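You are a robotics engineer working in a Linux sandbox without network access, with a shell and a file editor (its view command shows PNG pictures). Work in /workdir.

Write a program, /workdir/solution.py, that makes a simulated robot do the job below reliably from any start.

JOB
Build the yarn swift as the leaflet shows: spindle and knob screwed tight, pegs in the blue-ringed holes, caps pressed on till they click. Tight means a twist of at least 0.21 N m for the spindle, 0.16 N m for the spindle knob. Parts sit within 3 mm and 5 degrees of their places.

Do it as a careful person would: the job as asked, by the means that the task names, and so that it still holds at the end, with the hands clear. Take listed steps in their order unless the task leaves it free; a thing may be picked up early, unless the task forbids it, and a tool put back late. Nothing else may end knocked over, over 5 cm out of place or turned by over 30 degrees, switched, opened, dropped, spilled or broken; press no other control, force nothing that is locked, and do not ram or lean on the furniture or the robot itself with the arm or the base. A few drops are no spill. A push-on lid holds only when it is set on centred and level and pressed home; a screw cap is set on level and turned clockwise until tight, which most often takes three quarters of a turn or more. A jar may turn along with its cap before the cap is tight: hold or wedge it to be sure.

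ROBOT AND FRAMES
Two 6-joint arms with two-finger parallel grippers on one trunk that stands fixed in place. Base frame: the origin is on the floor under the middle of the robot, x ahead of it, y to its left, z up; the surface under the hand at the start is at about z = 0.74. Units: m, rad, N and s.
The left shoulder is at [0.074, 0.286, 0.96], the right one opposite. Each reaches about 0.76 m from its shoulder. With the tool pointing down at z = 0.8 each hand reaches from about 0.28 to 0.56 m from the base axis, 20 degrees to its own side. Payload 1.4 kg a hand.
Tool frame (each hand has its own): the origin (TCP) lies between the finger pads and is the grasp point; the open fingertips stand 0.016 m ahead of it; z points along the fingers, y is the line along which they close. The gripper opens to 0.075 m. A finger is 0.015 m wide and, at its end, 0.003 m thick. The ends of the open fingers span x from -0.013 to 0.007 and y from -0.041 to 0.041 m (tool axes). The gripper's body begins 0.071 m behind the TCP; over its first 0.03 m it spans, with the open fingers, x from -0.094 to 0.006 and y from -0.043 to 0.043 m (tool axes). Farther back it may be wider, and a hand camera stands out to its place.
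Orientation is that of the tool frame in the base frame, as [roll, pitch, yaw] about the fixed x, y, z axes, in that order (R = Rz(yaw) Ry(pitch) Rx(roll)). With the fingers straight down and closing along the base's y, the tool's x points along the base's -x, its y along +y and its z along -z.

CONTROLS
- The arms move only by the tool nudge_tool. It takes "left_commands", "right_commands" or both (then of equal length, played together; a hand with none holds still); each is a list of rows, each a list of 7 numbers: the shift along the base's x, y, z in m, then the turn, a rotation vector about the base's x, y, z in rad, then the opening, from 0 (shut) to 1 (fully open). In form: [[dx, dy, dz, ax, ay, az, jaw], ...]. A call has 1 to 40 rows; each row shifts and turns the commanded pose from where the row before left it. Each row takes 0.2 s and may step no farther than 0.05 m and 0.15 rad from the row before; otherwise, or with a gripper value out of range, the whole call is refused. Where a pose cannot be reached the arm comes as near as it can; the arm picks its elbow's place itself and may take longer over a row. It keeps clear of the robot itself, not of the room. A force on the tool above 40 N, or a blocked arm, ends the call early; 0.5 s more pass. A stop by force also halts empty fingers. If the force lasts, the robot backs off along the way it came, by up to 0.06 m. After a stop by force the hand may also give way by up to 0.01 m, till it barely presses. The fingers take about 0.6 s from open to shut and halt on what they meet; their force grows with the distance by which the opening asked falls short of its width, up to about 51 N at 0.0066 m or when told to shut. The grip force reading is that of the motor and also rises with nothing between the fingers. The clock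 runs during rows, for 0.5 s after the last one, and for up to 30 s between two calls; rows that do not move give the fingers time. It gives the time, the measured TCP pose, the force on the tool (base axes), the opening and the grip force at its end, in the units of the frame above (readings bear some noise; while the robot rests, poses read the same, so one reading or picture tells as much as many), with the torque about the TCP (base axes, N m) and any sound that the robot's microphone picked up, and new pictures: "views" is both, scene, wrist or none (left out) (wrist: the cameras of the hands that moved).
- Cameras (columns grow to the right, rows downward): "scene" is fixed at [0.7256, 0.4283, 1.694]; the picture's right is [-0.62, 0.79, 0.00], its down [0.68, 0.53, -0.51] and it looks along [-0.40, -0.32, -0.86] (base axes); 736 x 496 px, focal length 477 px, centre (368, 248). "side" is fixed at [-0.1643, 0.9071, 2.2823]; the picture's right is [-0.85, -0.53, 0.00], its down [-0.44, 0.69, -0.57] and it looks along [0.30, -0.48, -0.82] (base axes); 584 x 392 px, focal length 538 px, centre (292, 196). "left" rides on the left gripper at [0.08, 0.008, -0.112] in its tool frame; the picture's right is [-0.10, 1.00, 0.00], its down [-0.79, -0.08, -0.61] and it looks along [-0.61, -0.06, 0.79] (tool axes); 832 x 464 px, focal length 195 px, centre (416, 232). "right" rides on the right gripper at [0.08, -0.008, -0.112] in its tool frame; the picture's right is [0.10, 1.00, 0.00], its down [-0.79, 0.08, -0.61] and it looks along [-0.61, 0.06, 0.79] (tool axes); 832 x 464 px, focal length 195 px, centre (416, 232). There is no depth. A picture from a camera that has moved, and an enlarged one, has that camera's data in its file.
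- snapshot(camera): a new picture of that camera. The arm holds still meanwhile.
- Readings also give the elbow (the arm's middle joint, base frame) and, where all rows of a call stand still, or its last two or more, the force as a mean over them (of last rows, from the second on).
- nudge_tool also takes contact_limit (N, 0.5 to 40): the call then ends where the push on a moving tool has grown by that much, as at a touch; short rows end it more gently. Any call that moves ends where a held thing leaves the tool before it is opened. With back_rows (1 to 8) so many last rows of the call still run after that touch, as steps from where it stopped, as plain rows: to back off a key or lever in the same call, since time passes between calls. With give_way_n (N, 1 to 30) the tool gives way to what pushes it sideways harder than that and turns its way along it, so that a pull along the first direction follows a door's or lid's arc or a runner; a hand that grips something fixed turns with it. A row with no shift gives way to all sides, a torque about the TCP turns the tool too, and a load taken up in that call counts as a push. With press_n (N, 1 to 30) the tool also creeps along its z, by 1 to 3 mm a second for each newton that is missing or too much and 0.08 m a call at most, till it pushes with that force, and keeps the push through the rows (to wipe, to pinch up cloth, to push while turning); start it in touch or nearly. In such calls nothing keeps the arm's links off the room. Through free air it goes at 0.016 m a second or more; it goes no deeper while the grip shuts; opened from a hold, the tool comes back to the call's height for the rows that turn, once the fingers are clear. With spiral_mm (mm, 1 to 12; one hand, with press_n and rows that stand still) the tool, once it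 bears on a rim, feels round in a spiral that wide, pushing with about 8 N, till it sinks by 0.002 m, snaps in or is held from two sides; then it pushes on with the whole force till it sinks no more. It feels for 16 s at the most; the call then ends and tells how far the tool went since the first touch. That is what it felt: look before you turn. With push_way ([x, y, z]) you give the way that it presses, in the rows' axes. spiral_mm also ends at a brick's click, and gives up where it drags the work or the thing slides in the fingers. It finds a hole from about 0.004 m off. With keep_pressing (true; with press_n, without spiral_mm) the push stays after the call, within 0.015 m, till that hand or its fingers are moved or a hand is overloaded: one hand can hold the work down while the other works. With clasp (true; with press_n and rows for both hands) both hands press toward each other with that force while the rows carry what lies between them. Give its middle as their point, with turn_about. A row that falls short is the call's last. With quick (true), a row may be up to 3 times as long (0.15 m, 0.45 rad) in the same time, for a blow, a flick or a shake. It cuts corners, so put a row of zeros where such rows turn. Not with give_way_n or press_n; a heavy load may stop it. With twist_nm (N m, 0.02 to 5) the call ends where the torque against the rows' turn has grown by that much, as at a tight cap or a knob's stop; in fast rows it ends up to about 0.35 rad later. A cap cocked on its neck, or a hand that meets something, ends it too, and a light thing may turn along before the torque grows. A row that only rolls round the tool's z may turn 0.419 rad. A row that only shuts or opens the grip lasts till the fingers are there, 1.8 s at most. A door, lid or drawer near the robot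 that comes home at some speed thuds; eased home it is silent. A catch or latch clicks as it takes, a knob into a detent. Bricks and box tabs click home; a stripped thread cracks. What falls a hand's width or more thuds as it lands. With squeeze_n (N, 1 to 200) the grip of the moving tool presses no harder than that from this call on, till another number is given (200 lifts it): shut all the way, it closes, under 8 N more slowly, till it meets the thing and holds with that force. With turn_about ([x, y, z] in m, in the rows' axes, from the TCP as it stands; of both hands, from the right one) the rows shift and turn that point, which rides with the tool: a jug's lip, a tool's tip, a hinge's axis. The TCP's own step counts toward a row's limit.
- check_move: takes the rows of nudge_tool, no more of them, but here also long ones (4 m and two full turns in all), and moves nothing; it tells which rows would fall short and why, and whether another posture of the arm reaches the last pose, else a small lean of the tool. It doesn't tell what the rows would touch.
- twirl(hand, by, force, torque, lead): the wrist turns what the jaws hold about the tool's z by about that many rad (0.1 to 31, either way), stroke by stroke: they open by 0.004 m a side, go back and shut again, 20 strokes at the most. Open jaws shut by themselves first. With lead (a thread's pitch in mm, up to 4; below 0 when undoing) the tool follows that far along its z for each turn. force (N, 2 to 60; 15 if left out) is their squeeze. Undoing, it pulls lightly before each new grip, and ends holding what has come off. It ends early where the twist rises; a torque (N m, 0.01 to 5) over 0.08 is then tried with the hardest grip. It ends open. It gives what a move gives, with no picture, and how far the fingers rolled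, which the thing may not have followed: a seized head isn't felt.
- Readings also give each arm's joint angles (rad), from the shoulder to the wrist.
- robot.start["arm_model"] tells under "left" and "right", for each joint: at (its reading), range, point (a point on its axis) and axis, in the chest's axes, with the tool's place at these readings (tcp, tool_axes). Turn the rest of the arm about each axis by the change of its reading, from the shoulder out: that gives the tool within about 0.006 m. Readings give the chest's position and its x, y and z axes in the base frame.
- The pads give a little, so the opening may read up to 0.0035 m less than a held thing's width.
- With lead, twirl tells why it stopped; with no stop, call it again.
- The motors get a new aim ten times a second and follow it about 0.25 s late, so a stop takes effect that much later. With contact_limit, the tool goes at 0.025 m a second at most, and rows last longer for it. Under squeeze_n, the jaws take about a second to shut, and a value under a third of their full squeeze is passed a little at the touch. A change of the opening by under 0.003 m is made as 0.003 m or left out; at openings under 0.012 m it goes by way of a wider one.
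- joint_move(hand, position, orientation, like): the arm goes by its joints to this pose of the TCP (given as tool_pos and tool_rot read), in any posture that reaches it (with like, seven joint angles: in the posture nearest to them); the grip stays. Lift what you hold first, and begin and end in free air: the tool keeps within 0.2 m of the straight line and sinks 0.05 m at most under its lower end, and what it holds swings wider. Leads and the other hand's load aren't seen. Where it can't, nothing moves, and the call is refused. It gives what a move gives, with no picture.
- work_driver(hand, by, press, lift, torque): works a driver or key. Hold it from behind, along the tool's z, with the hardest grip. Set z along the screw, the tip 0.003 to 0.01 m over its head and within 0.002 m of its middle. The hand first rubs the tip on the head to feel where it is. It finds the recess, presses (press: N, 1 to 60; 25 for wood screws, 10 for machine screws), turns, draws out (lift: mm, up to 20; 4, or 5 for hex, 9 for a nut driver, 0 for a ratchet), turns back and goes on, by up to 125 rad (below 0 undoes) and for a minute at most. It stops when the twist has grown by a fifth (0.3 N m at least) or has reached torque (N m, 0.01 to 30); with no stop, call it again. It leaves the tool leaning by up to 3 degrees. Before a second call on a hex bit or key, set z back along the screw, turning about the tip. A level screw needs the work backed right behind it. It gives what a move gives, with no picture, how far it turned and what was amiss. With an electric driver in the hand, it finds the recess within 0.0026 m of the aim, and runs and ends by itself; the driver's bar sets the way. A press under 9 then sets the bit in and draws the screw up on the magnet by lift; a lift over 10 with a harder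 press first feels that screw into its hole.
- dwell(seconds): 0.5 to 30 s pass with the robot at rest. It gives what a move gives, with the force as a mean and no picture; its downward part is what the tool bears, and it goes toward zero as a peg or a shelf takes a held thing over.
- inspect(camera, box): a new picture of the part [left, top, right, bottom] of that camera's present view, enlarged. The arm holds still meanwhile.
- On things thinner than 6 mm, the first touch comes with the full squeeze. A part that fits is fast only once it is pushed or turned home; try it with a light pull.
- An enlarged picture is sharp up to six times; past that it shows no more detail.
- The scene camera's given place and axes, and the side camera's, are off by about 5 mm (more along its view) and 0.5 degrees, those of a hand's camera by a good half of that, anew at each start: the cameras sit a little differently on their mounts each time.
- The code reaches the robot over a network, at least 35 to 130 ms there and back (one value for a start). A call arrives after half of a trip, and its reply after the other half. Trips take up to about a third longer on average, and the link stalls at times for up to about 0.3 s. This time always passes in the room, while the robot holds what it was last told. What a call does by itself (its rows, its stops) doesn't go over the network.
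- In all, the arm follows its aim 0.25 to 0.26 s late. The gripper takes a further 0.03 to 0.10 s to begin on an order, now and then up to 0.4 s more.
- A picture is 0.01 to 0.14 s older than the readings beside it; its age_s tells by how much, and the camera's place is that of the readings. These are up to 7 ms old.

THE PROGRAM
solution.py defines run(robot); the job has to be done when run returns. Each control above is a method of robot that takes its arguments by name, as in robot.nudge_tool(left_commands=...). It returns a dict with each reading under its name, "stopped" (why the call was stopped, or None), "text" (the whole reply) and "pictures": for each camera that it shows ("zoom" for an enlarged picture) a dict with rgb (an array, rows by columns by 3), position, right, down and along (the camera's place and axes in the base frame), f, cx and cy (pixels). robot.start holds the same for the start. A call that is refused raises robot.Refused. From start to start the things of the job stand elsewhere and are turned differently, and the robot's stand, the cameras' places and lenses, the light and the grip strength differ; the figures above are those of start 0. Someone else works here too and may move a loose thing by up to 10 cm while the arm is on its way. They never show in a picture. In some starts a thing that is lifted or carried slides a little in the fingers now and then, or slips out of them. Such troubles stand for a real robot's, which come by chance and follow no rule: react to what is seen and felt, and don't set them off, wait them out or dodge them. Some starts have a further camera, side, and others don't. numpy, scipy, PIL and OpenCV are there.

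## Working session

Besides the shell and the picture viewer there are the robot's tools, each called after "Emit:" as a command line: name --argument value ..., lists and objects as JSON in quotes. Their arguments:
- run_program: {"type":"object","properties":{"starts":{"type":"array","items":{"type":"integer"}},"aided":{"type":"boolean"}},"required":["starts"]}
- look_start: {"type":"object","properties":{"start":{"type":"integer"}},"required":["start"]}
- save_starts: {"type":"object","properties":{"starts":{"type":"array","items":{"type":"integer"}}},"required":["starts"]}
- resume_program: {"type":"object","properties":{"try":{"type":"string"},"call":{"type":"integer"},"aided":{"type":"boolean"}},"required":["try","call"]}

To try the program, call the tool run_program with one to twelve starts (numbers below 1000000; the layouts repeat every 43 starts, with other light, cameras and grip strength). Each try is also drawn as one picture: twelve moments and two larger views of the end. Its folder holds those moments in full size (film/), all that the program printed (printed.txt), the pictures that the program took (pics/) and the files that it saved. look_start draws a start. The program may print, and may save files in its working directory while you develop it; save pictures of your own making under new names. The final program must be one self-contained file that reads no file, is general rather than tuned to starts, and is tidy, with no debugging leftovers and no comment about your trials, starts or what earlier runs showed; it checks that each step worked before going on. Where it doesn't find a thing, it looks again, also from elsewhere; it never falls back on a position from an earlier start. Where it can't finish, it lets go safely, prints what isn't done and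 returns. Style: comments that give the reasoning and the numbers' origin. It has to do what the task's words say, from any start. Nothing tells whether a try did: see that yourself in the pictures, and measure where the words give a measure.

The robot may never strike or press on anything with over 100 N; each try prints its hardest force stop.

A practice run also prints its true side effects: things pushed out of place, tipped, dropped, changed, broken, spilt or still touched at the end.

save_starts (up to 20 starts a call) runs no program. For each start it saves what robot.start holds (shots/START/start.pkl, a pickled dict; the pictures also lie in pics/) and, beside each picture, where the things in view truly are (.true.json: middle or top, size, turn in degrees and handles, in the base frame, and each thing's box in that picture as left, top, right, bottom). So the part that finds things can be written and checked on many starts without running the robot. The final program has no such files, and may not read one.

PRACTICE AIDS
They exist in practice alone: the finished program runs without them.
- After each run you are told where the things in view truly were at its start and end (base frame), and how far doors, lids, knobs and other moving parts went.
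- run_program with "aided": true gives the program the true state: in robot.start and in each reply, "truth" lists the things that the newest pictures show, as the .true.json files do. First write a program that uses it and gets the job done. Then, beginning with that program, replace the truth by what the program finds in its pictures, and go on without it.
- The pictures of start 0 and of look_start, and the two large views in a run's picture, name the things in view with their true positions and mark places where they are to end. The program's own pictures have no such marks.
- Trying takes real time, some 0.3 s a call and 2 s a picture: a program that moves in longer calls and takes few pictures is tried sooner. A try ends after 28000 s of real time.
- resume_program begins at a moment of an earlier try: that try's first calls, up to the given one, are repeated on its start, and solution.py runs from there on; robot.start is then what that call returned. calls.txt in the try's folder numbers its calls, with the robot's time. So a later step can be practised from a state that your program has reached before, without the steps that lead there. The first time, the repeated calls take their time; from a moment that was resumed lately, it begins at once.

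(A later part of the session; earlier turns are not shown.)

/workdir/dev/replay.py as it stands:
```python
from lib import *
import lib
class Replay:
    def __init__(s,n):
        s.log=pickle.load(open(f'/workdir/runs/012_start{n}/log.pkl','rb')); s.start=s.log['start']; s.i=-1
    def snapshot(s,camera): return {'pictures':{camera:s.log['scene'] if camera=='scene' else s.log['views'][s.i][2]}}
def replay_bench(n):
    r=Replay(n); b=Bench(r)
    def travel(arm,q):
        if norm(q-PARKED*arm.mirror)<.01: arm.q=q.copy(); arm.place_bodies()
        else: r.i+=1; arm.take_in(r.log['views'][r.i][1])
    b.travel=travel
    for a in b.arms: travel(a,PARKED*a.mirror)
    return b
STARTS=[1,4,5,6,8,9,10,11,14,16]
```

```bash
cd /workdir; cut -c1-120 runs/037_start9/printed.txt | grep -v "^ *<\|^$" | head -120
```

```text
== hover762 call 762 t 1103 cpu 0
cap 0.97/150 <s 0.82 (-4.4 -5.1 1.9)> [1] in hand (-0.0 1.1 -6.6 | 0.3 0.0 -0.0) miss (-3.6 -2.0 12.5 | -0.3 0.6 0.0)
cap 0.89/160 <s 0.89 (-2.0 -3.0 1.1)> [2] in hand (-0.5 -0.1 -0.4 | 0.5 0.0 -0.2) miss (-1.2 -0.4 -2.2 | -0.7 0.4 -0.0)
9:(-0.8 -1.1 7.6) 6:(-1.1 -1.4 3.0) 3:(-1.3 -1.6 1.2) 2:(-3.1 -3.1 -6.7) cap 0.89/170 <s 0.75 (-1.4 -1.7 0.7)> [3] in ha
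   ! nudge_tool 781 None heard: snap
pressed
    moved - cap [472, 104, 909] y170 t2 peg [472, 105, 849] y-57 t1 arm [372, -6, 805] y-132 t4
eased
    moved - cap [472, 103, 916] y170 t1 peg [473, 103, 856] y-57 t1 arm [372, -7, 804] y-132 t1
    moved - cap [474, 104, 919] y173 t0 peg [474, 104, 858] y-54 t0 arm [372, -6, 804] y-133 t0
    moved 2 cap [474, 104, 919] y173 t0 peg [474, 104, 858] y-54 t0 arm [372, -6, 804] y-133 t0
    moved 0 cap [474, 104, 919] y173 t0 peg [474, 104, 858] y-54 t0 arm [372, -6, 804] y-133 t0
TRIAL none (0.8 -0.2 -0.5 | -0.0 -0.0 -0.1)
    moved - cap [475, 103, 918] y173 t1 peg [475, 104, 858] y-54 t1 arm [372, -6, 804] y-133 t0
    moved - cap [474, 104, 919] y173 t0 peg [474, 104, 858] y-54 t0 arm [372, -6, 804] y-133 t0
    moved 26 cap [474, 104, 919] y173 t0 peg [474, 104, 858] y-54 t0 arm [372, -6, 804] y-133 t0
    moved 14 cap [474, 104, 919] y173 t0 peg [474, 104, 858] y-54 t0 arm [372, -6, 804] y-133 t0
TRIAL down4 (-0.0 0.5 -3.0 | -0.1 -0.0 0.1)
    moved - cap [474, 104, 917] y174 t0 peg [474, 104, 857] y-54 t0 arm [372, -6, 804] y-133 t1
    moved - cap [474, 104, 919] y174 t0 peg [474, 104, 858] y-54 t0 arm [372, -6, 804] y-133 t0
    moved 13 cap [474, 104, 919] y174 t0 peg [474, 104, 858] y-54 t0 arm [372, -6, 804] y-133 t0
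    moved 3 cap [474, 104, 919] y174 t0 peg [474, 104, 858] y-54 t0 arm [372, -6, 804] y-133 t0
TRIAL up3 (-0.0 -0.0 2.3 | -0.2 0.2 0.0)
    moved - cap [474, 104, 921] y174 t1 peg [474, 104, 861] y-54 t1 arm [372, -6, 804] y-133 t0
    moved - cap [473, 104, 919] y174 t0 peg [473, 104, 858] y-54 t0 arm [372, -6, 804] y-133 t0
    moved 1 cap [473, 104, 919] y174 t0 peg [473, 104, 858] y-54 t0 arm [372, -6, 804] y-133 t0
    moved 18 cap [473, 104, 919] y174 t0 peg [473, 104, 858] y-54 t0 arm [372, -6, 804] y-133 t0
TRIAL out4 (1.8 2.7 -1.8 | 0.1 0.2 0.1)
    moved - cap [475, 106, 918] y174 t1 peg [474, 105, 857] y-54 t1 arm [372, -6, 804] y-133 t0
    moved - cap [491, 110, 919] y-162 t8 peg [484, 104, 859] y-30 t8 arm [372, -7, 804] y-135 t0
    moved 1826 cap [484, 107, 923] y-163 t6 peg [481, 103, 863] y-30 t5 arm [372, -7, 804] y-135 t1
    moved 796 cap [480, 107, 919] y-155 t5 peg [479, 103, 859] y-23 t5 arm [372, -7, 804] y-135 t0
    moved - cap [456, 115, 918] y-96 t2 peg [458, 116, 857] y37 t2 arm [372, -6, 804] y-125 t1
    moved 4246 cap [461, 125, 919] y-103 t6 peg [462, 118, 859] y29 t6 arm [372, -6, 804] y-127 t0
    moved - cap [474, 102, 919] y-150 t1 peg [474, 102, 858] y-18 t1 arm [372, -7, 804] y-133 t0
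    moved 4852 cap [462, 103, 919] y-170 t6 peg [468, 103, 859] y-38 t6 arm [372, -7, 804] y-133 t0
    moved - cap [468, 90, 920] y165 t7 peg [475, 93, 860] y-62 t7 arm [372, -7, 804] y-136 t0
    moved 4241 cap [477, 99, 920] y148 t1 peg [477, 99, 859] y-79 t1 arm [372, -7, 804] y-135 t0
    moved - cap [483, 88, 918] y160 t4 peg [486, 87, 857] y-68 t4 arm [371, -6, 804] y-142 t1
    moved 7209 cap [491, 68, 920] y129 t8 peg [492, 76, 859] y-99 t8 arm [372, -6, 804] y-143 t0
    moved - cap [503, 93, 919] y97 t8 peg [499, 86, 859] y-131 t8 arm [372, -6, 804] y-146 t1
    moved 5005 cap [496, 85, 915] y99 t2 peg [494, 85, 855] y-128 t2 arm [373, -7, 804] y-142 t2
    moved - cap [477, 79, 919] y43 t9 peg [480, 87, 859] y176 t9 arm [372, -6, 804] y-138 t0
    moved 1252 cap [484, 90, 919] y44 t2 peg [484, 92, 859] y177 t2 arm [372, -6, 804] y-138 t0
    moved - cap [484, 94, 919] y44 t0 peg [484, 94, 858] y177 t0 arm [372, -6, 804] y-138 t0
    moved 23 cap [484, 94, 919] y44 t0 peg [484, 94, 858] y177 t0 arm [372, -6, 804] y-138 t0
[8] pale arm 0.21/68 peg 0.24/89  <s 0.86 [9] 
TRIAL in4 (-0.5 -1.5 -0.2 | 0.1 -0.4 -0.0)
    moved - cap [483, 92, 921] y44 t1 peg [484, 92, 860] y177 t1 arm [372, -6, 804] y-139 t0
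    moved - cap [485, 92, 919] y44 t0 peg [485, 92, 858] y177 t0 arm [372, -6, 804] y-139 t0
    moved 5 cap [485, 92, 919] y44 t0 peg [485, 92, 858] y177 t0 arm [372, -6, 804] y-139 t0
    moved 0 cap [485, 92, 919] y44 t0 peg [485, 92, 858] y177 t0 arm [372, -6, 804] y-139 t0
TRIAL tilt (1.8 -2.4 -1.5 | 1.8 2.0 0.0)
    moved - cap [488, 90, 919] y44 t3 peg [486, 92, 858] y177 t3 arm [372, -6, 804] y-138 t0
    moved - cap [484, 94, 919] y45 t0 peg [484, 94, 858] y177 t0 arm [372, -6, 804] y-138 t0
    moved 29 cap [484, 94, 919] y45 t0 peg [484, 94, 858] y177 t0 arm [372, -6, 804] y-138 t0
    moved 9797 cap [484, 94, 919] y45 t0 peg [484, 94, 858] y177 t0 arm [372, -6, 804] y-138 t0
    moved - cap [484, 94, 919] y45 t0 peg [484, 94, 858] y177 t0 arm [372, -6, 804] y-138 t0
    moved 23 cap [484, 94, 919] y45 t0 peg [484, 94, 858] y177 t0 arm [372, -6, 804] y-138 t0
TRIAL down9 (0.2 0.4 -6.7 | 0.1 -0.3 0.0)
    moved - cap [485, 93, 913] y45 t2 peg [484, 94, 853] y177 t2 arm [372, -6, 805] y-138 t3
    moved - cap [480, 111, 919] y76 t7 peg [481, 103, 859] y-152 t7 arm [371, -6, 804] y-137 t0
    moved 4338 cap [482, 92, 920] y104 t7 peg [478, 98, 860] y-124 t7 arm [372, -6, 804] y-133 t0
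    moved 7146 cap [481, 99, 919] y115 t7 peg [475, 104, 859] y-113 t7 arm [372, -6, 804] y-131 t0
    moved - cap [448, 103, 916] y86 t9 peg [455, 110, 856] y-142 t9 arm [372, -6, 804] y-126 t2
    moved 91624 cap [457, 123, 920] y90 t3 peg [454, 122, 860] y-137 t3 arm [372, -7, 804] y-122 t0
    moved - cap [455, 112, 919] y-35 t7 peg [452, 118, 858] y97 t7 arm [372, -6, 804] y-121 t0
    moved 5189 cap [450, 127, 918] y-27 t3 peg [448, 126, 858] y105 t3 arm [372, -6, 804] y-120 t0
    moved - cap [471, 118, 918] y-67 t5 peg [469, 113, 858] y65 t5 arm [372, -6, 804] y-130 t0
    moved 3482 cap [472, 113, 918] y-66 t3 peg [468, 112, 857] y66 t3 arm [372, -6, 804] y-128 t1
    moved - cap [479, 96, 919] y-10 t4 peg [476, 100, 859] y122 t4 arm [372, -6, 804] y-133 t0
    moved 5428 cap [465, 102, 920] y-41 t7 peg [472, 101, 859] y92 t7 arm [372, -7, 804] y-135 t0
    moved - cap [480, 96, 921] y-77 t6 peg [485, 92, 861] y55 t6 arm [372, -6, 804] y-141 t1
    moved 5156 cap [481, 90, 919] y-61 t3 peg [484, 91, 859] y71 t3 arm [372, -6, 804] y-139 t0
    moved - cap [482, 93, 919] y-46 t7 peg [487, 87, 859] y86 t7 arm [371, -7, 804] y-143 t0
    moved 4839 cap [482, 78, 920] y-21 t6 peg [485, 83, 860] y112 t6 arm [371, -7, 804] y-141 t0
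    moved - cap [500, 102, 918] y-27 t11 peg [496, 92, 858] y105 t11 arm [372, -7, 804] y-143 t0
    moved 1824 cap [488, 89, 919] y5 t4 peg [490, 86, 859] y137 t4 arm [372, -6, 804] y-144 t0
    moved - cap [498, 68, 920] y61 t3 peg [501, 67, 859] y-167 t3 arm [372, -6, 804] y-151 t0
    moved 7158 cap [503, 59, 919] y22 t2 peg [505, 59, 858] y154 t2 arm [372, -6, 804] y-154 t0
[12] pale arm 0.00/71 peg 0.00/63  <s 0.39 [13] 
   ! nudge_tool 930 None heard: thud, thud, thud, thud
   ! nudge_tool 931 None heard: thud
TRIAL up6 (-0.2 -0.8 2.5 | -0.3 0.2 -0.1)
    moved - cap [419, -225, 758] y-90 t0 peg [323, 135, 858] y-86 t0 arm [372, -7, 804] y-162 t0
    moved - cap [419, -225, 758] y-90 t0 peg [323, 135, 858] y-86 t0 arm [372, -7, 804] y-162 t0
    moved 136270 cap [419, -225, 758] y-90 t0 peg [323, 135, 858] y-86 t0 arm [372, -7, 804] y-162 t0
    moved 89 cap [419, -225, 758] y-90 t0 peg [323, 135, 858] y-86 t0 arm [372, -7, 804] y-162 t0
    moved - cap [419, -225, 758] y-90 t0 peg [323, 135, 858] y-86 t0 arm [372, -7, 804] y-162 t0
    moved 4 cap [419, -225, 758] y-90 t0 peg [323, 135, 858] y-86 t0 arm [372, -7, 804] y-162 t0
[14] pale arm 0.09/78 peg 0.09/55 [15] pale arm 0.66/78 peg 0.17/53 <s 0.50 [16] 
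TRIAL out8 (4.8 5.1 -1.9 | -0.3 0.2 0.0)
    moved - cap [419, -225, 758] y-90 t0 peg [323, 135, 858] y-86 t0 arm [372, -7, 804] y-162 t0
    moved - cap [419, -225, 758] y-90 t0 peg [323, 135, 858] y-86 t0 arm [372, -7, 804] y-162 t0
    moved 40 cap [419, -225, 758] y-90 t0 peg [323, 135, 858] y-86 t0 arm [372, -7, 804] y-162 t0
    moved 36 cap [419, -225, 758] y-90 t0 peg [323, 135, 858] y-86 t0 arm [372, -7, 804] y-162 t0
```

```bash
cd /workdir/runs/039_start26; sed -n '808,836p' calls.txt | tr '\n' ';'; ls pics/*.png | sed -n '1,2000p' | sed 's/pics.//' | awk -F_ '{print $1"_"$2}' | tr '\n' ' ' | tail -c 2500
```

```text
808 1185.5 s inspect;809 1187.8 s nudge_tool;810 1188.6 s nudge_tool;811 1189.4 s nudge_tool;812 1190.4 s nudge_tool;813 1191.3 s nudge_tool;814 1192.1 s nudge_tool;815 1192.2 s snapshot;816 1192.3 s inspect;817 1192.9 s inspect;818 1196.1 s nudge_tool;819 1198.3 s nudge_tool;820 1200.3 s nudge_tool;821 1201.5 s nudge_tool;822 1202.3 s nudge_tool;823 1203.1 s nudge_tool;824 1205.1 s nudge_tool;825 1206.1 s nudge_tool;826 1206.1 s snapshot;827 1206.9 s nudge_tool;828 1207.0 s snapshot;829 1208.0 s nudge_tool;830 1209.3 s nudge_tool;831 1210.6 s nudge_tool;832 1211.8 s nudge_tool;833 1213.2 s nudge_tool;834 1214.1 s nudge_tool;835 1214.2 s snapshot;836 1215.0 s nudge_tool;485_zoom.png 486_zoom.png 491_right.png 492_zoom.png 493_zoom.png 515_right.png 516_zoom.png 517_zoom.png 537_right.png 538_zoom.png 539_zoom.png 559_right.png 560_zoom.png 561_zoom.png 589_right.png 590_zoom.png 591_zoom.png 640_right.png 641_zoom.png 642_zoom.png 645_right.png 646_zoom.png 648_right.png 649_zoom.png 654_right.png 655_zoom.png 657_right.png 658_zoom.png 659_zoom.png 662_right.png 663_zoom.png 664_zoom.png 671_right.png 672_zoom.png 673_zoom.png 677_right.png 678_zoom.png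 679_zoom.png 682_right.png 683_zoom.png 685_right.png 686_zoom.png 691_right.png 692_zoom.png 694_right.png 695_zoom.png 696_zoom.png 698_right.png 699_zoom.png 700_zoom.png 702_right.png 703_zoom.png 704_zoom.png 710_right.png 711_zoom.png 712_zoom.png 716_right.png 717_zoom.png 718_zoom.png 720_right.png 721_zoom.png 723_right.png 724_zoom.png 729_right.png 730_zoom.png 732_right.png 733_zoom.png 734_zoom.png 736_right.png 737_zoom.png 738_zoom.png 747_right.png 748_zoom.png 749_zoom.png 753_right.png 754_zoom.png 755_zoom.png 757_right.png 758_zoom.png 760_right.png 761_zoom.png 766_right.png 767_zoom.png 769_right.png 770_zoom.png 771_zoom.png 773_right.png 774_zoom.png 775_zoom.png 781_right.png 782_zoom.png 783_zoom.png 787_right.png 788_zoom.png 789_zoom.png 791_right.png 792_zoom.png 794_right.png 795_zoom.png 801_right.png 802_zoom.png 804_right.png 805_zoom.png 806_zoom.png 809_right.png 810_zoom.png 811_zoom.png 818_right.png 819_zoom.png 820_zoom.png 829_right.png 831_right.png 834_right.png 836_right.png 837_right.png 838_zoom.png 839_zoom.png 841_right.png 842_zoom.png 844_right.png 845_zoom.png 850_right.png 851_zoom.png 854_right.png 855_zoom.png 856_zoom.png 858_right.png 859_zoom.png 860_zoom.png 867_right.png 868_zoom.png 869_zoom.png 878_right.png 880_right.png 887_right.png 889_right.png 892_right.png 894_right.png 895_right.png 896_zoom.png 897_zoom.png 899_right.png 900_zoom.png 902_right.png 903_zoom.png 908_right.png 909_zoom.png 911_right.png 912_zoom.png 913_zoom.png 916_right.png 917_zoom.png 918_zoom.png 926_right.png 927_zoom.png 928_zoom.png 937_right.png 939_right.png 942_right.png 944_right.png 945_right.png 946_zoom.png 947_zoom.png 949_right.png 950_zoom.png 952_right.png 953_zoom.png 958_right.png 959_zoom.png 961_right.png 962_zoom.png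 963_zoom.png 966_right.png 967_zoom.png 968_zoom.png 975_right.png 976_zoom.png 977_zoom.png 987_right.png 989_right.png 992_right.png 994_right.png 995_right.png 996_zoom.png 997_zoom.png 999_right.png 
```

```bash
cd /workdir/runs/039_start26; cat pics/773_right.json | head -c 600; echo; python3 -c "
from PIL import Image
ns=(111,112,113,116)
out=Image.new('RGB',(1664,464*len(ns)))
for k,n in enumerate(ns):
    i=Image.open(f's{n}_look.jpg'); print(i.size)
    out.paste(i.crop((0,0,832,464)),(0,464*k))
    if i.size[0]>1700: out.paste(i.crop((1664,0,2496,464)),(832,464*k))
out.save('/tmp/m.png')"
```

```text
{"position": [0.2021, -0.1897, 0.9753], "right": [-0.7664, 0.6425, 0.0033], "down": [0.4045, 0.4784, 0.7795], "along": [0.4991, 0.5986, -0.6264], "f": 195.1, "cx": 416.0, "cy": 232.0, "age_s": 0.034}
(2496, 464)
(2496, 464)
(2496, 464)
(2496, 464)
```

View /tmp/m.png

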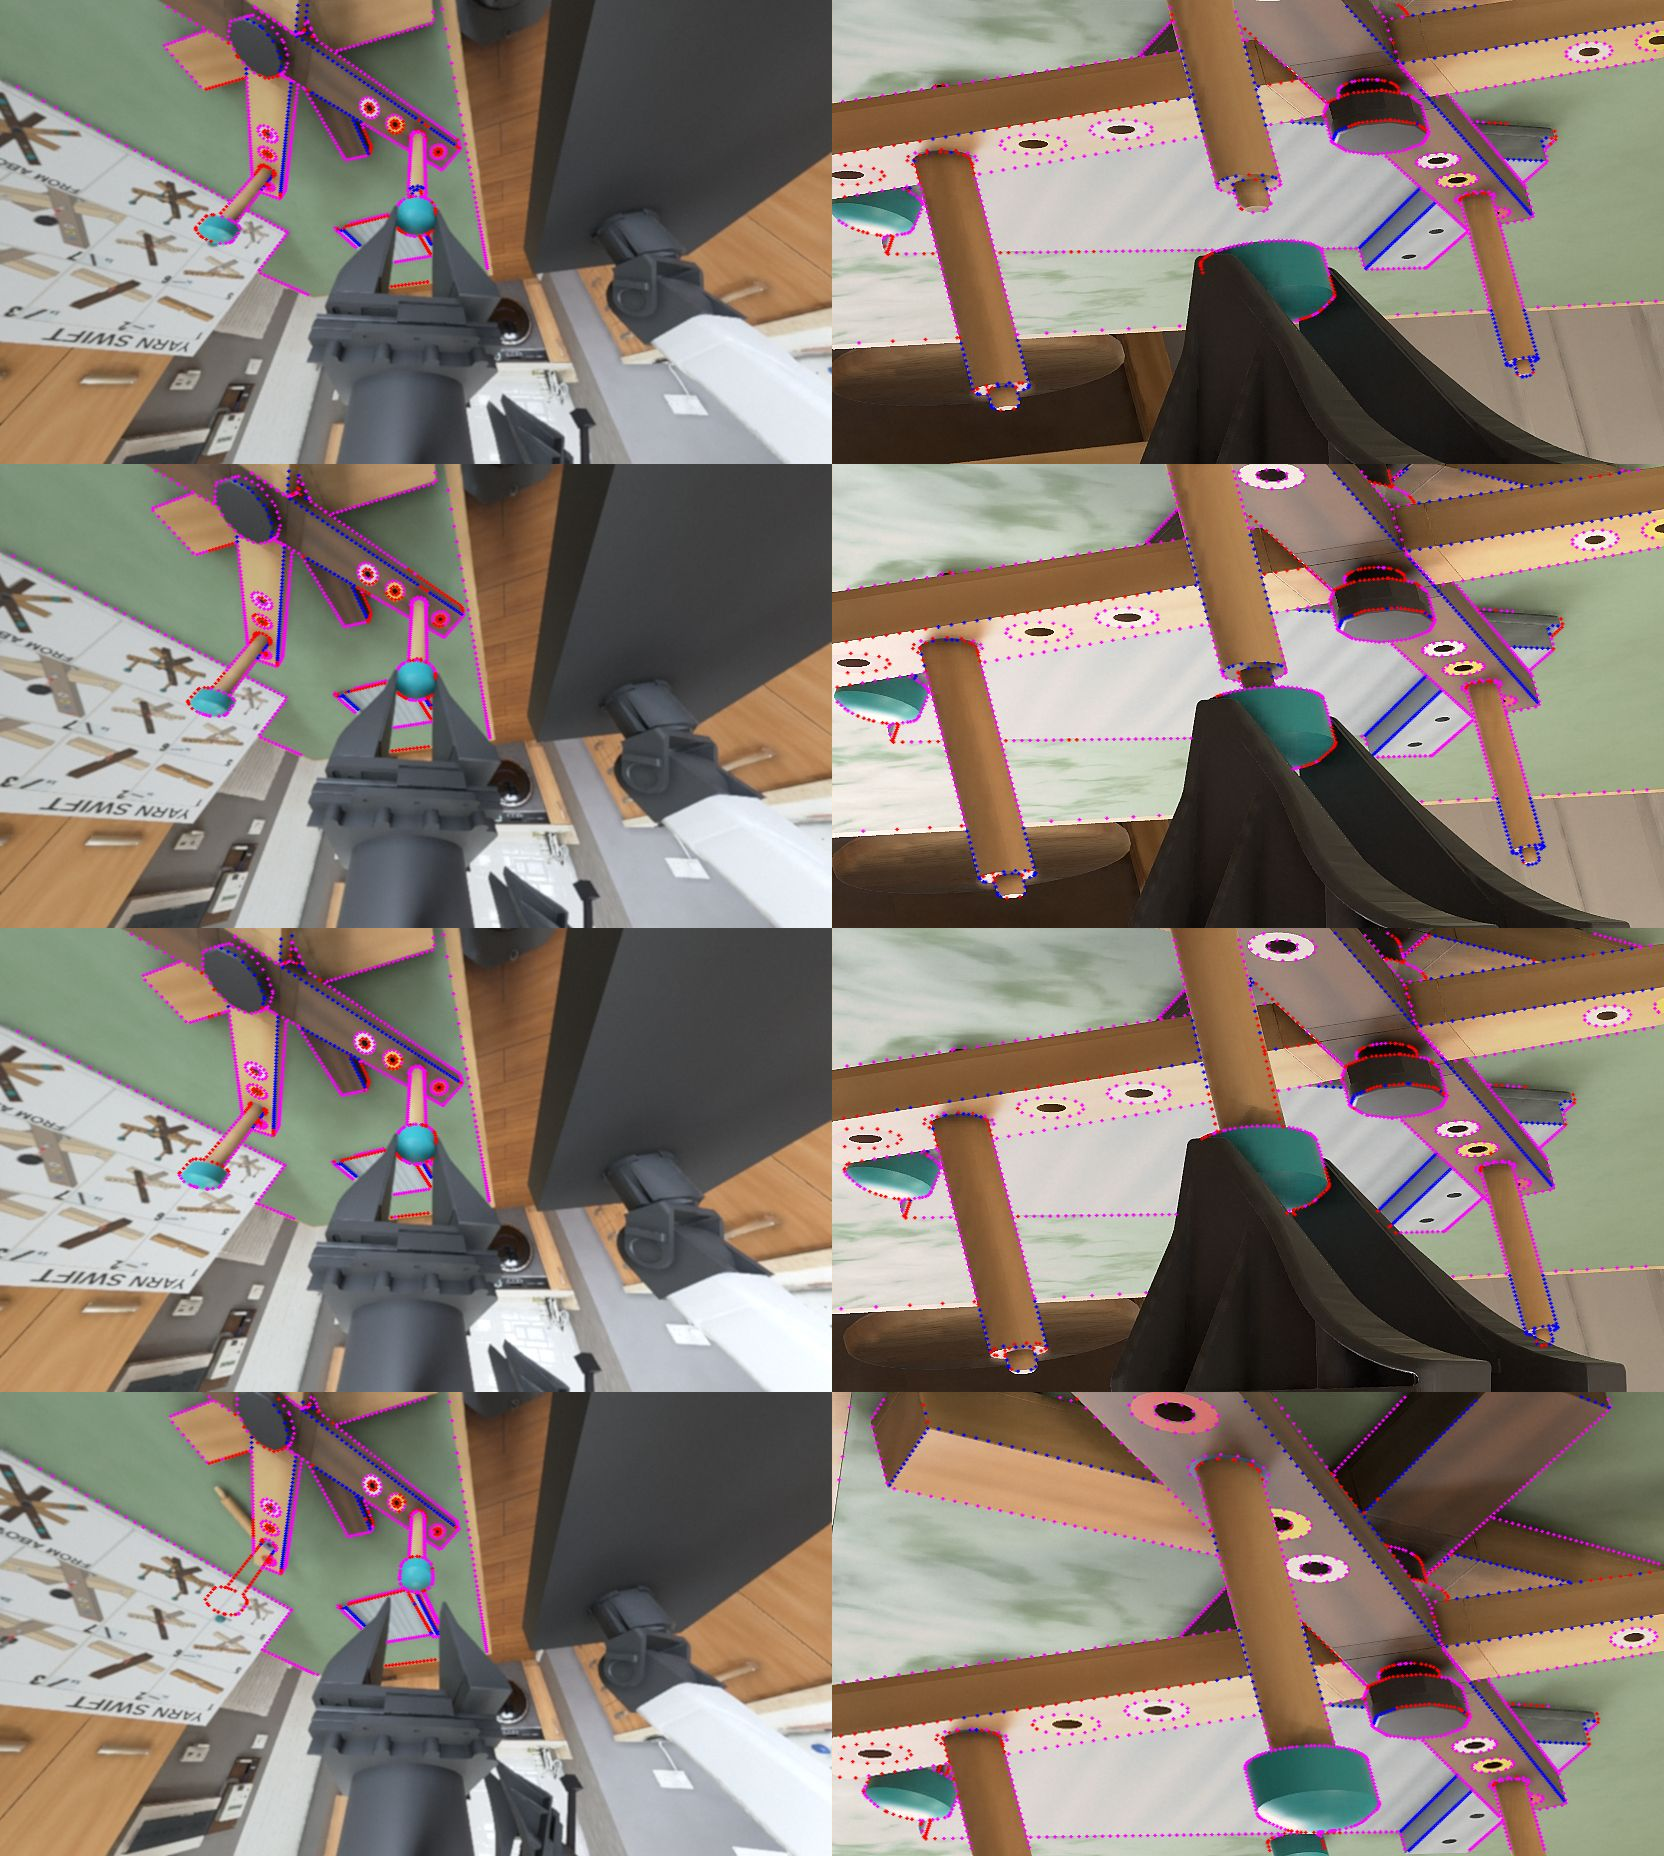

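```bash
cd /workdir; cat dev/relook.py; cat dev/lib.py | head -40; cat dev/surveys.py; ls runs/039_start23/*.pkl | tr '\n' ' '; ls runs/039_start23/pics | tail -150 | tr '\n' ' '
```

```text
exec(open('/workdir/dev/lib.py').read())
def pairs(d):
    """(call number, side, wide file, zoom file, second zoom) of all looks of a run."""
    files=sorted(glob.glob(d+'/pics/*.png'),key=lambda f:int(os.path.basename(f).split('_')[0]))
    files=[f for f in files if not os.path.basename(f).startswith('000')]
    calls=[l.split() for l in open(d+'/calls.txt') if l.split()[-1] in('snapshot','inspect')][-len(files):]
    return [(int(c[0]),os.path.basename(f)[:-4].split('_')[1],f,g,h if 'zoom' in h else g) for c,f,g,h in zip(calls,files,files[1:],files[2:]+['']) if 'zoom' in g and 'zoom' not in f]
class Stub:
    def __init__(s): s.n=0
    def snapshot(s,camera): s.side=camera; return {'pictures':{camera:s.wide}}
    def inspect(s,camera,box): return {'pictures':{'zoom':s.zoom if camera==s.side else s.second}}
def goto(b,pair,width=None):
    _,side,f,g,h=pair; a=getattr(b,side); b.robot=Stub(); b.robot.wide,b.robot.zoom,b.robot.second=loadpic(f),loadpic(g),loadpic(h)
    T=camera_pose(b.robot.wide)@inv(a.mount)
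    a.take_in({side+'_tool_pos':T[:3,3],side+'_tool_rot':Rotation.from_matrix(T[:3,:3]).as_euler('xyz'),side+'_grip_width':a.width if width is None else width,'text':''})
    return a
def state(d,name,offset=0):
    b=load_state(None,f'{d}/{name}.pkl'); return b,[p for p in pairs(d) if p[0]>b.ncalls-offset]
import glob,sys,os,json,pickle,time
sys.path.insert(0,'/workdir/dev')
from util import montage,loadpic,planeview
for _f in sorted(glob.glob('/workdir/src/[a-y]_*.py'))+['/workdir/dev/dbg.py']: exec(compile(open(_f).read(),_f,'exec'))
SH={'pale swift foot':PALE_FOOT,'dark swift foot':DARK_FOOT,'pale swift arm':PALE_ARM,'dark swift arm':DARK_ARM,'spindle':SPINDLE,'nylon bush':BUSH,'spindle knob':KNOB,'skein peg':PEG,'peg cap':CAP,'peg rack':RACK,'bar rest':REST}
def truthlist(s):
    out={}
    for f in glob.glob(f'/workdir/shots/{s}/pics/*.true.json'):
        for t in json.load(open(f))['things']: out[t['name'],tuple(t['centre'])]=t
    return list(out.values())
def truebodies(things,flatonly=True):
    B=[]
    for t in things:
        if t['name'] not in SH or (t['tilt']>1 and flatonly): continue
        yaw=(t['yaw']+(90 if t['name'] in('peg rack','bar rest') else 0))*DEG
        B.append(Body(t['name'],SH[t['name']],flat([*t['centre'][:2],t['foot_top_z'][0]],yaw)))
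    have={b.name:b for b in B}
    if 'peg rack' in have and 'bar rest' not in have: B.append(Body('bar rest',REST,shifted(have['peg rack'].T,[.04,.67,0])))
    if 'bar rest' in have and 'peg rack' not in have: B.append(Body('peg rack',RACK,shifted(have['bar rest'].T,[-.04,-.67,0])))
    return B
def wire(picture,bodies,k=1,col=(255,0,0),im=None):
    if im is None: im=cv2.resize(picture.rgb.clip(0,255).astype(np.uint8),None,fx=k,fy=k,interpolation=cv2.INTER_CUBIC)
    for b in bodies:
        eye=apply(inv(b.T),picture.camera.p)
        for so in b.shape.solids:
            f=so.height(eye)>0;a_,b_=f[so.face_a],f[so.face_b]
            for i in np.flatnonzero((a_!=b_)|(a_&so.sharp)):
                P=apply(b.T,[so.starts[i],so.ends[i]])
                if ((P-picture.camera.p)@picture.camera.axis).min()<0.01:continue
                u=np.round((picture.project(P)*k-0.5)*16).clip(-1e6,1e6).astype(int)
                cv2.line(im,tuple(u[0]),tuple(u[1]),col,1,cv2.LINE_AA,4)
    return im
NAMES={'pale foot':'pale swift foot','dark foot':'dark swift foot','pale arm':'pale swift arm','dark arm':'dark swift arm','spindle':'spindle','bush':'nylon bush','knob':'spindle knob','peg':'skein peg','cap':'peg cap','rack':'peg rack','rest':'bar rest'}
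def report(b,s,lim=4):
    TL=truthlist(s%43)
    if not TL: return
    TB={t.name:t for t in truebodies(TL)}; sh=b.things[0].p-TB['bar rest'].p-[.16,-.335,0]
    for x in b.things[1:]:
        tr=[t for t in TL if t['name']==NAMES.get(x.name)]
        if not tr: continue
from replay import *
for n in map(int,sys.argv[1:]):
    t=time.time(); b=replay_bench(n); k=Kit()
    try: survey(b,k)
    except Exception as e: print('EXC',repr(e))
    print(n,f'{time.time()-t:.0f}s',end=' '); report(b,n)
runs/039_start23/crash.pkl runs/039_start23/hover115.pkl runs/039_start23/hover276.pkl runs/039_start23/hover314.pkl runs/039_start23/hover363.pkl runs/039_start23/hover408.pkl runs/039_start23/hover55.pkl runs/039_start23/hover585.pkl runs/039_start23/hover638.pkl runs/039_start23/hover675.pkl runs/039_start23/hover711.pkl runs/039_start23/hover760.pkl runs/039_start23/hover808.pkl runs/039_start23/hover854.pkl runs/039_start23/hover902.pkl runs/039_start23/hover913.pkl runs/039_start23/hover920.pkl runs/039_start23/hover968.pkl runs/039_start23/step0_0.pkl runs/039_start23/step10_0.pkl runs/039_start23/step11_0.pkl runs/039_start23/step12_0.pkl runs/039_start23/step13_0.pkl runs/039_start23/step13_0_916.pkl runs/039_start23/step13_1.pkl runs/039_start23/step13_10.pkl runs/039_start23/step13_1_1017.pkl runs/039_start23/step13_2.pkl runs/039_start23/step13_2_1018.pkl runs/039_start23/step13_3.pkl runs/039_start23/step13_4.pkl runs/039_start23/step13_5.pkl runs/039_start23/step13_6.pkl runs/039_start23/step13_7.pkl runs/039_start23/step13_8.pkl runs/039_start23/step13_9.pkl runs/039_start23/step14_3.pkl runs/039_start23/step14_4.pkl runs/039_start23/step1_0.pkl runs/039_start23/step2_0.pkl runs/039_start23/step3_0.pkl runs/039_start23/step4_0.pkl runs/039_start23/step5_0.pkl runs/039_start23/step6_0.pkl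 runs/039_start23/step7_0.pkl runs/039_start23/step8_0.pkl runs/039_start23/step9_0.pkl 860_right.json 860_right.png 861_zoom.json 861_zoom.png 863_right.json 863_right.png 864_zoom.json 864_zoom.png 865_zoom.json 865_zoom.png 867_right.json 867_right.png 868_zoom.json 868_zoom.png 869_zoom.json 869_zoom.png 875_right.json 875_right.png 876_zoom.json 876_zoom.png 877_zoom.json 877_zoom.png 886_right.json 886_right.png 888_right.json 888_right.png 892_right.json 892_right.png 894_right.json 894_right.png 895_right.json 895_right.png 896_zoom.json 896_zoom.png 897_zoom.json 897_zoom.png 899_right.json 899_right.png 900_zoom.json 900_zoom.png 902_right.json 902_right.png 903_zoom.json 903_zoom.png 907_right.json 907_right.png 908_zoom.json 908_zoom.png 910_right.json 910_right.png 911_zoom.json 911_zoom.png 912_zoom.json 912_zoom.png 914_right.json 914_right.png 915_zoom.json 915_zoom.png 916_zoom.json 916_zoom.png 918_right.json 918_right.png 919_zoom.json 919_zoom.png 920_zoom.json 920_zoom.png 922_right.json 922_right.png 923_zoom.json 923_zoom.png 924_zoom.json 924_zoom.png 930_right.json 930_right.png 931_zoom.json 931_zoom.png 932_zoom.json 932_zoom.png 934_right.json 934_right.png 935_zoom.json 935_zoom.png 936_zoom.json 936_zoom.png 943_right.json 943_right.png 944_zoom.json 944_zoom.png 945_zoom.json 945_zoom.png 947_right.json 947_right.png 948_zoom.json 948_zoom.png 949_zoom.json 949_zoom.png 951_right.json 951_right.png 952_zoom.json 952_zoom.png 953_zoom.json 953_zoom.png 955_right.json 955_right.png 956_zoom.json 956_zoom.png 959_right.json 959_right.png 960_zoom.json 960_zoom.png 961_zoom.json 961_zoom.png 963_left.json 963_left.png 964_zoom.json 964_zoom.png 965_zoom.json 965_zoom.png 967_right.json 967_right.png 968_zoom.json 968_zoom.png 970_right.json 970_right.png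 971_zoom.json 971_zoom.png 972_zoom.json 972_zoom.png 974_right.json 974_right.png 975_zoom.json 975_zoom.png 977_right.json 977_right.png 978_zoom.json 978_zoom.png 979_zoom.json 979_zoom.png 982_right.json 982_right.png 983_zoom.json 983_zoom.png 984_zoom.json 984_zoom.png 992_right.json 992_right.png 993_zoom.json 993_zoom.png 994_zoom.json 994_zoom.png 
```

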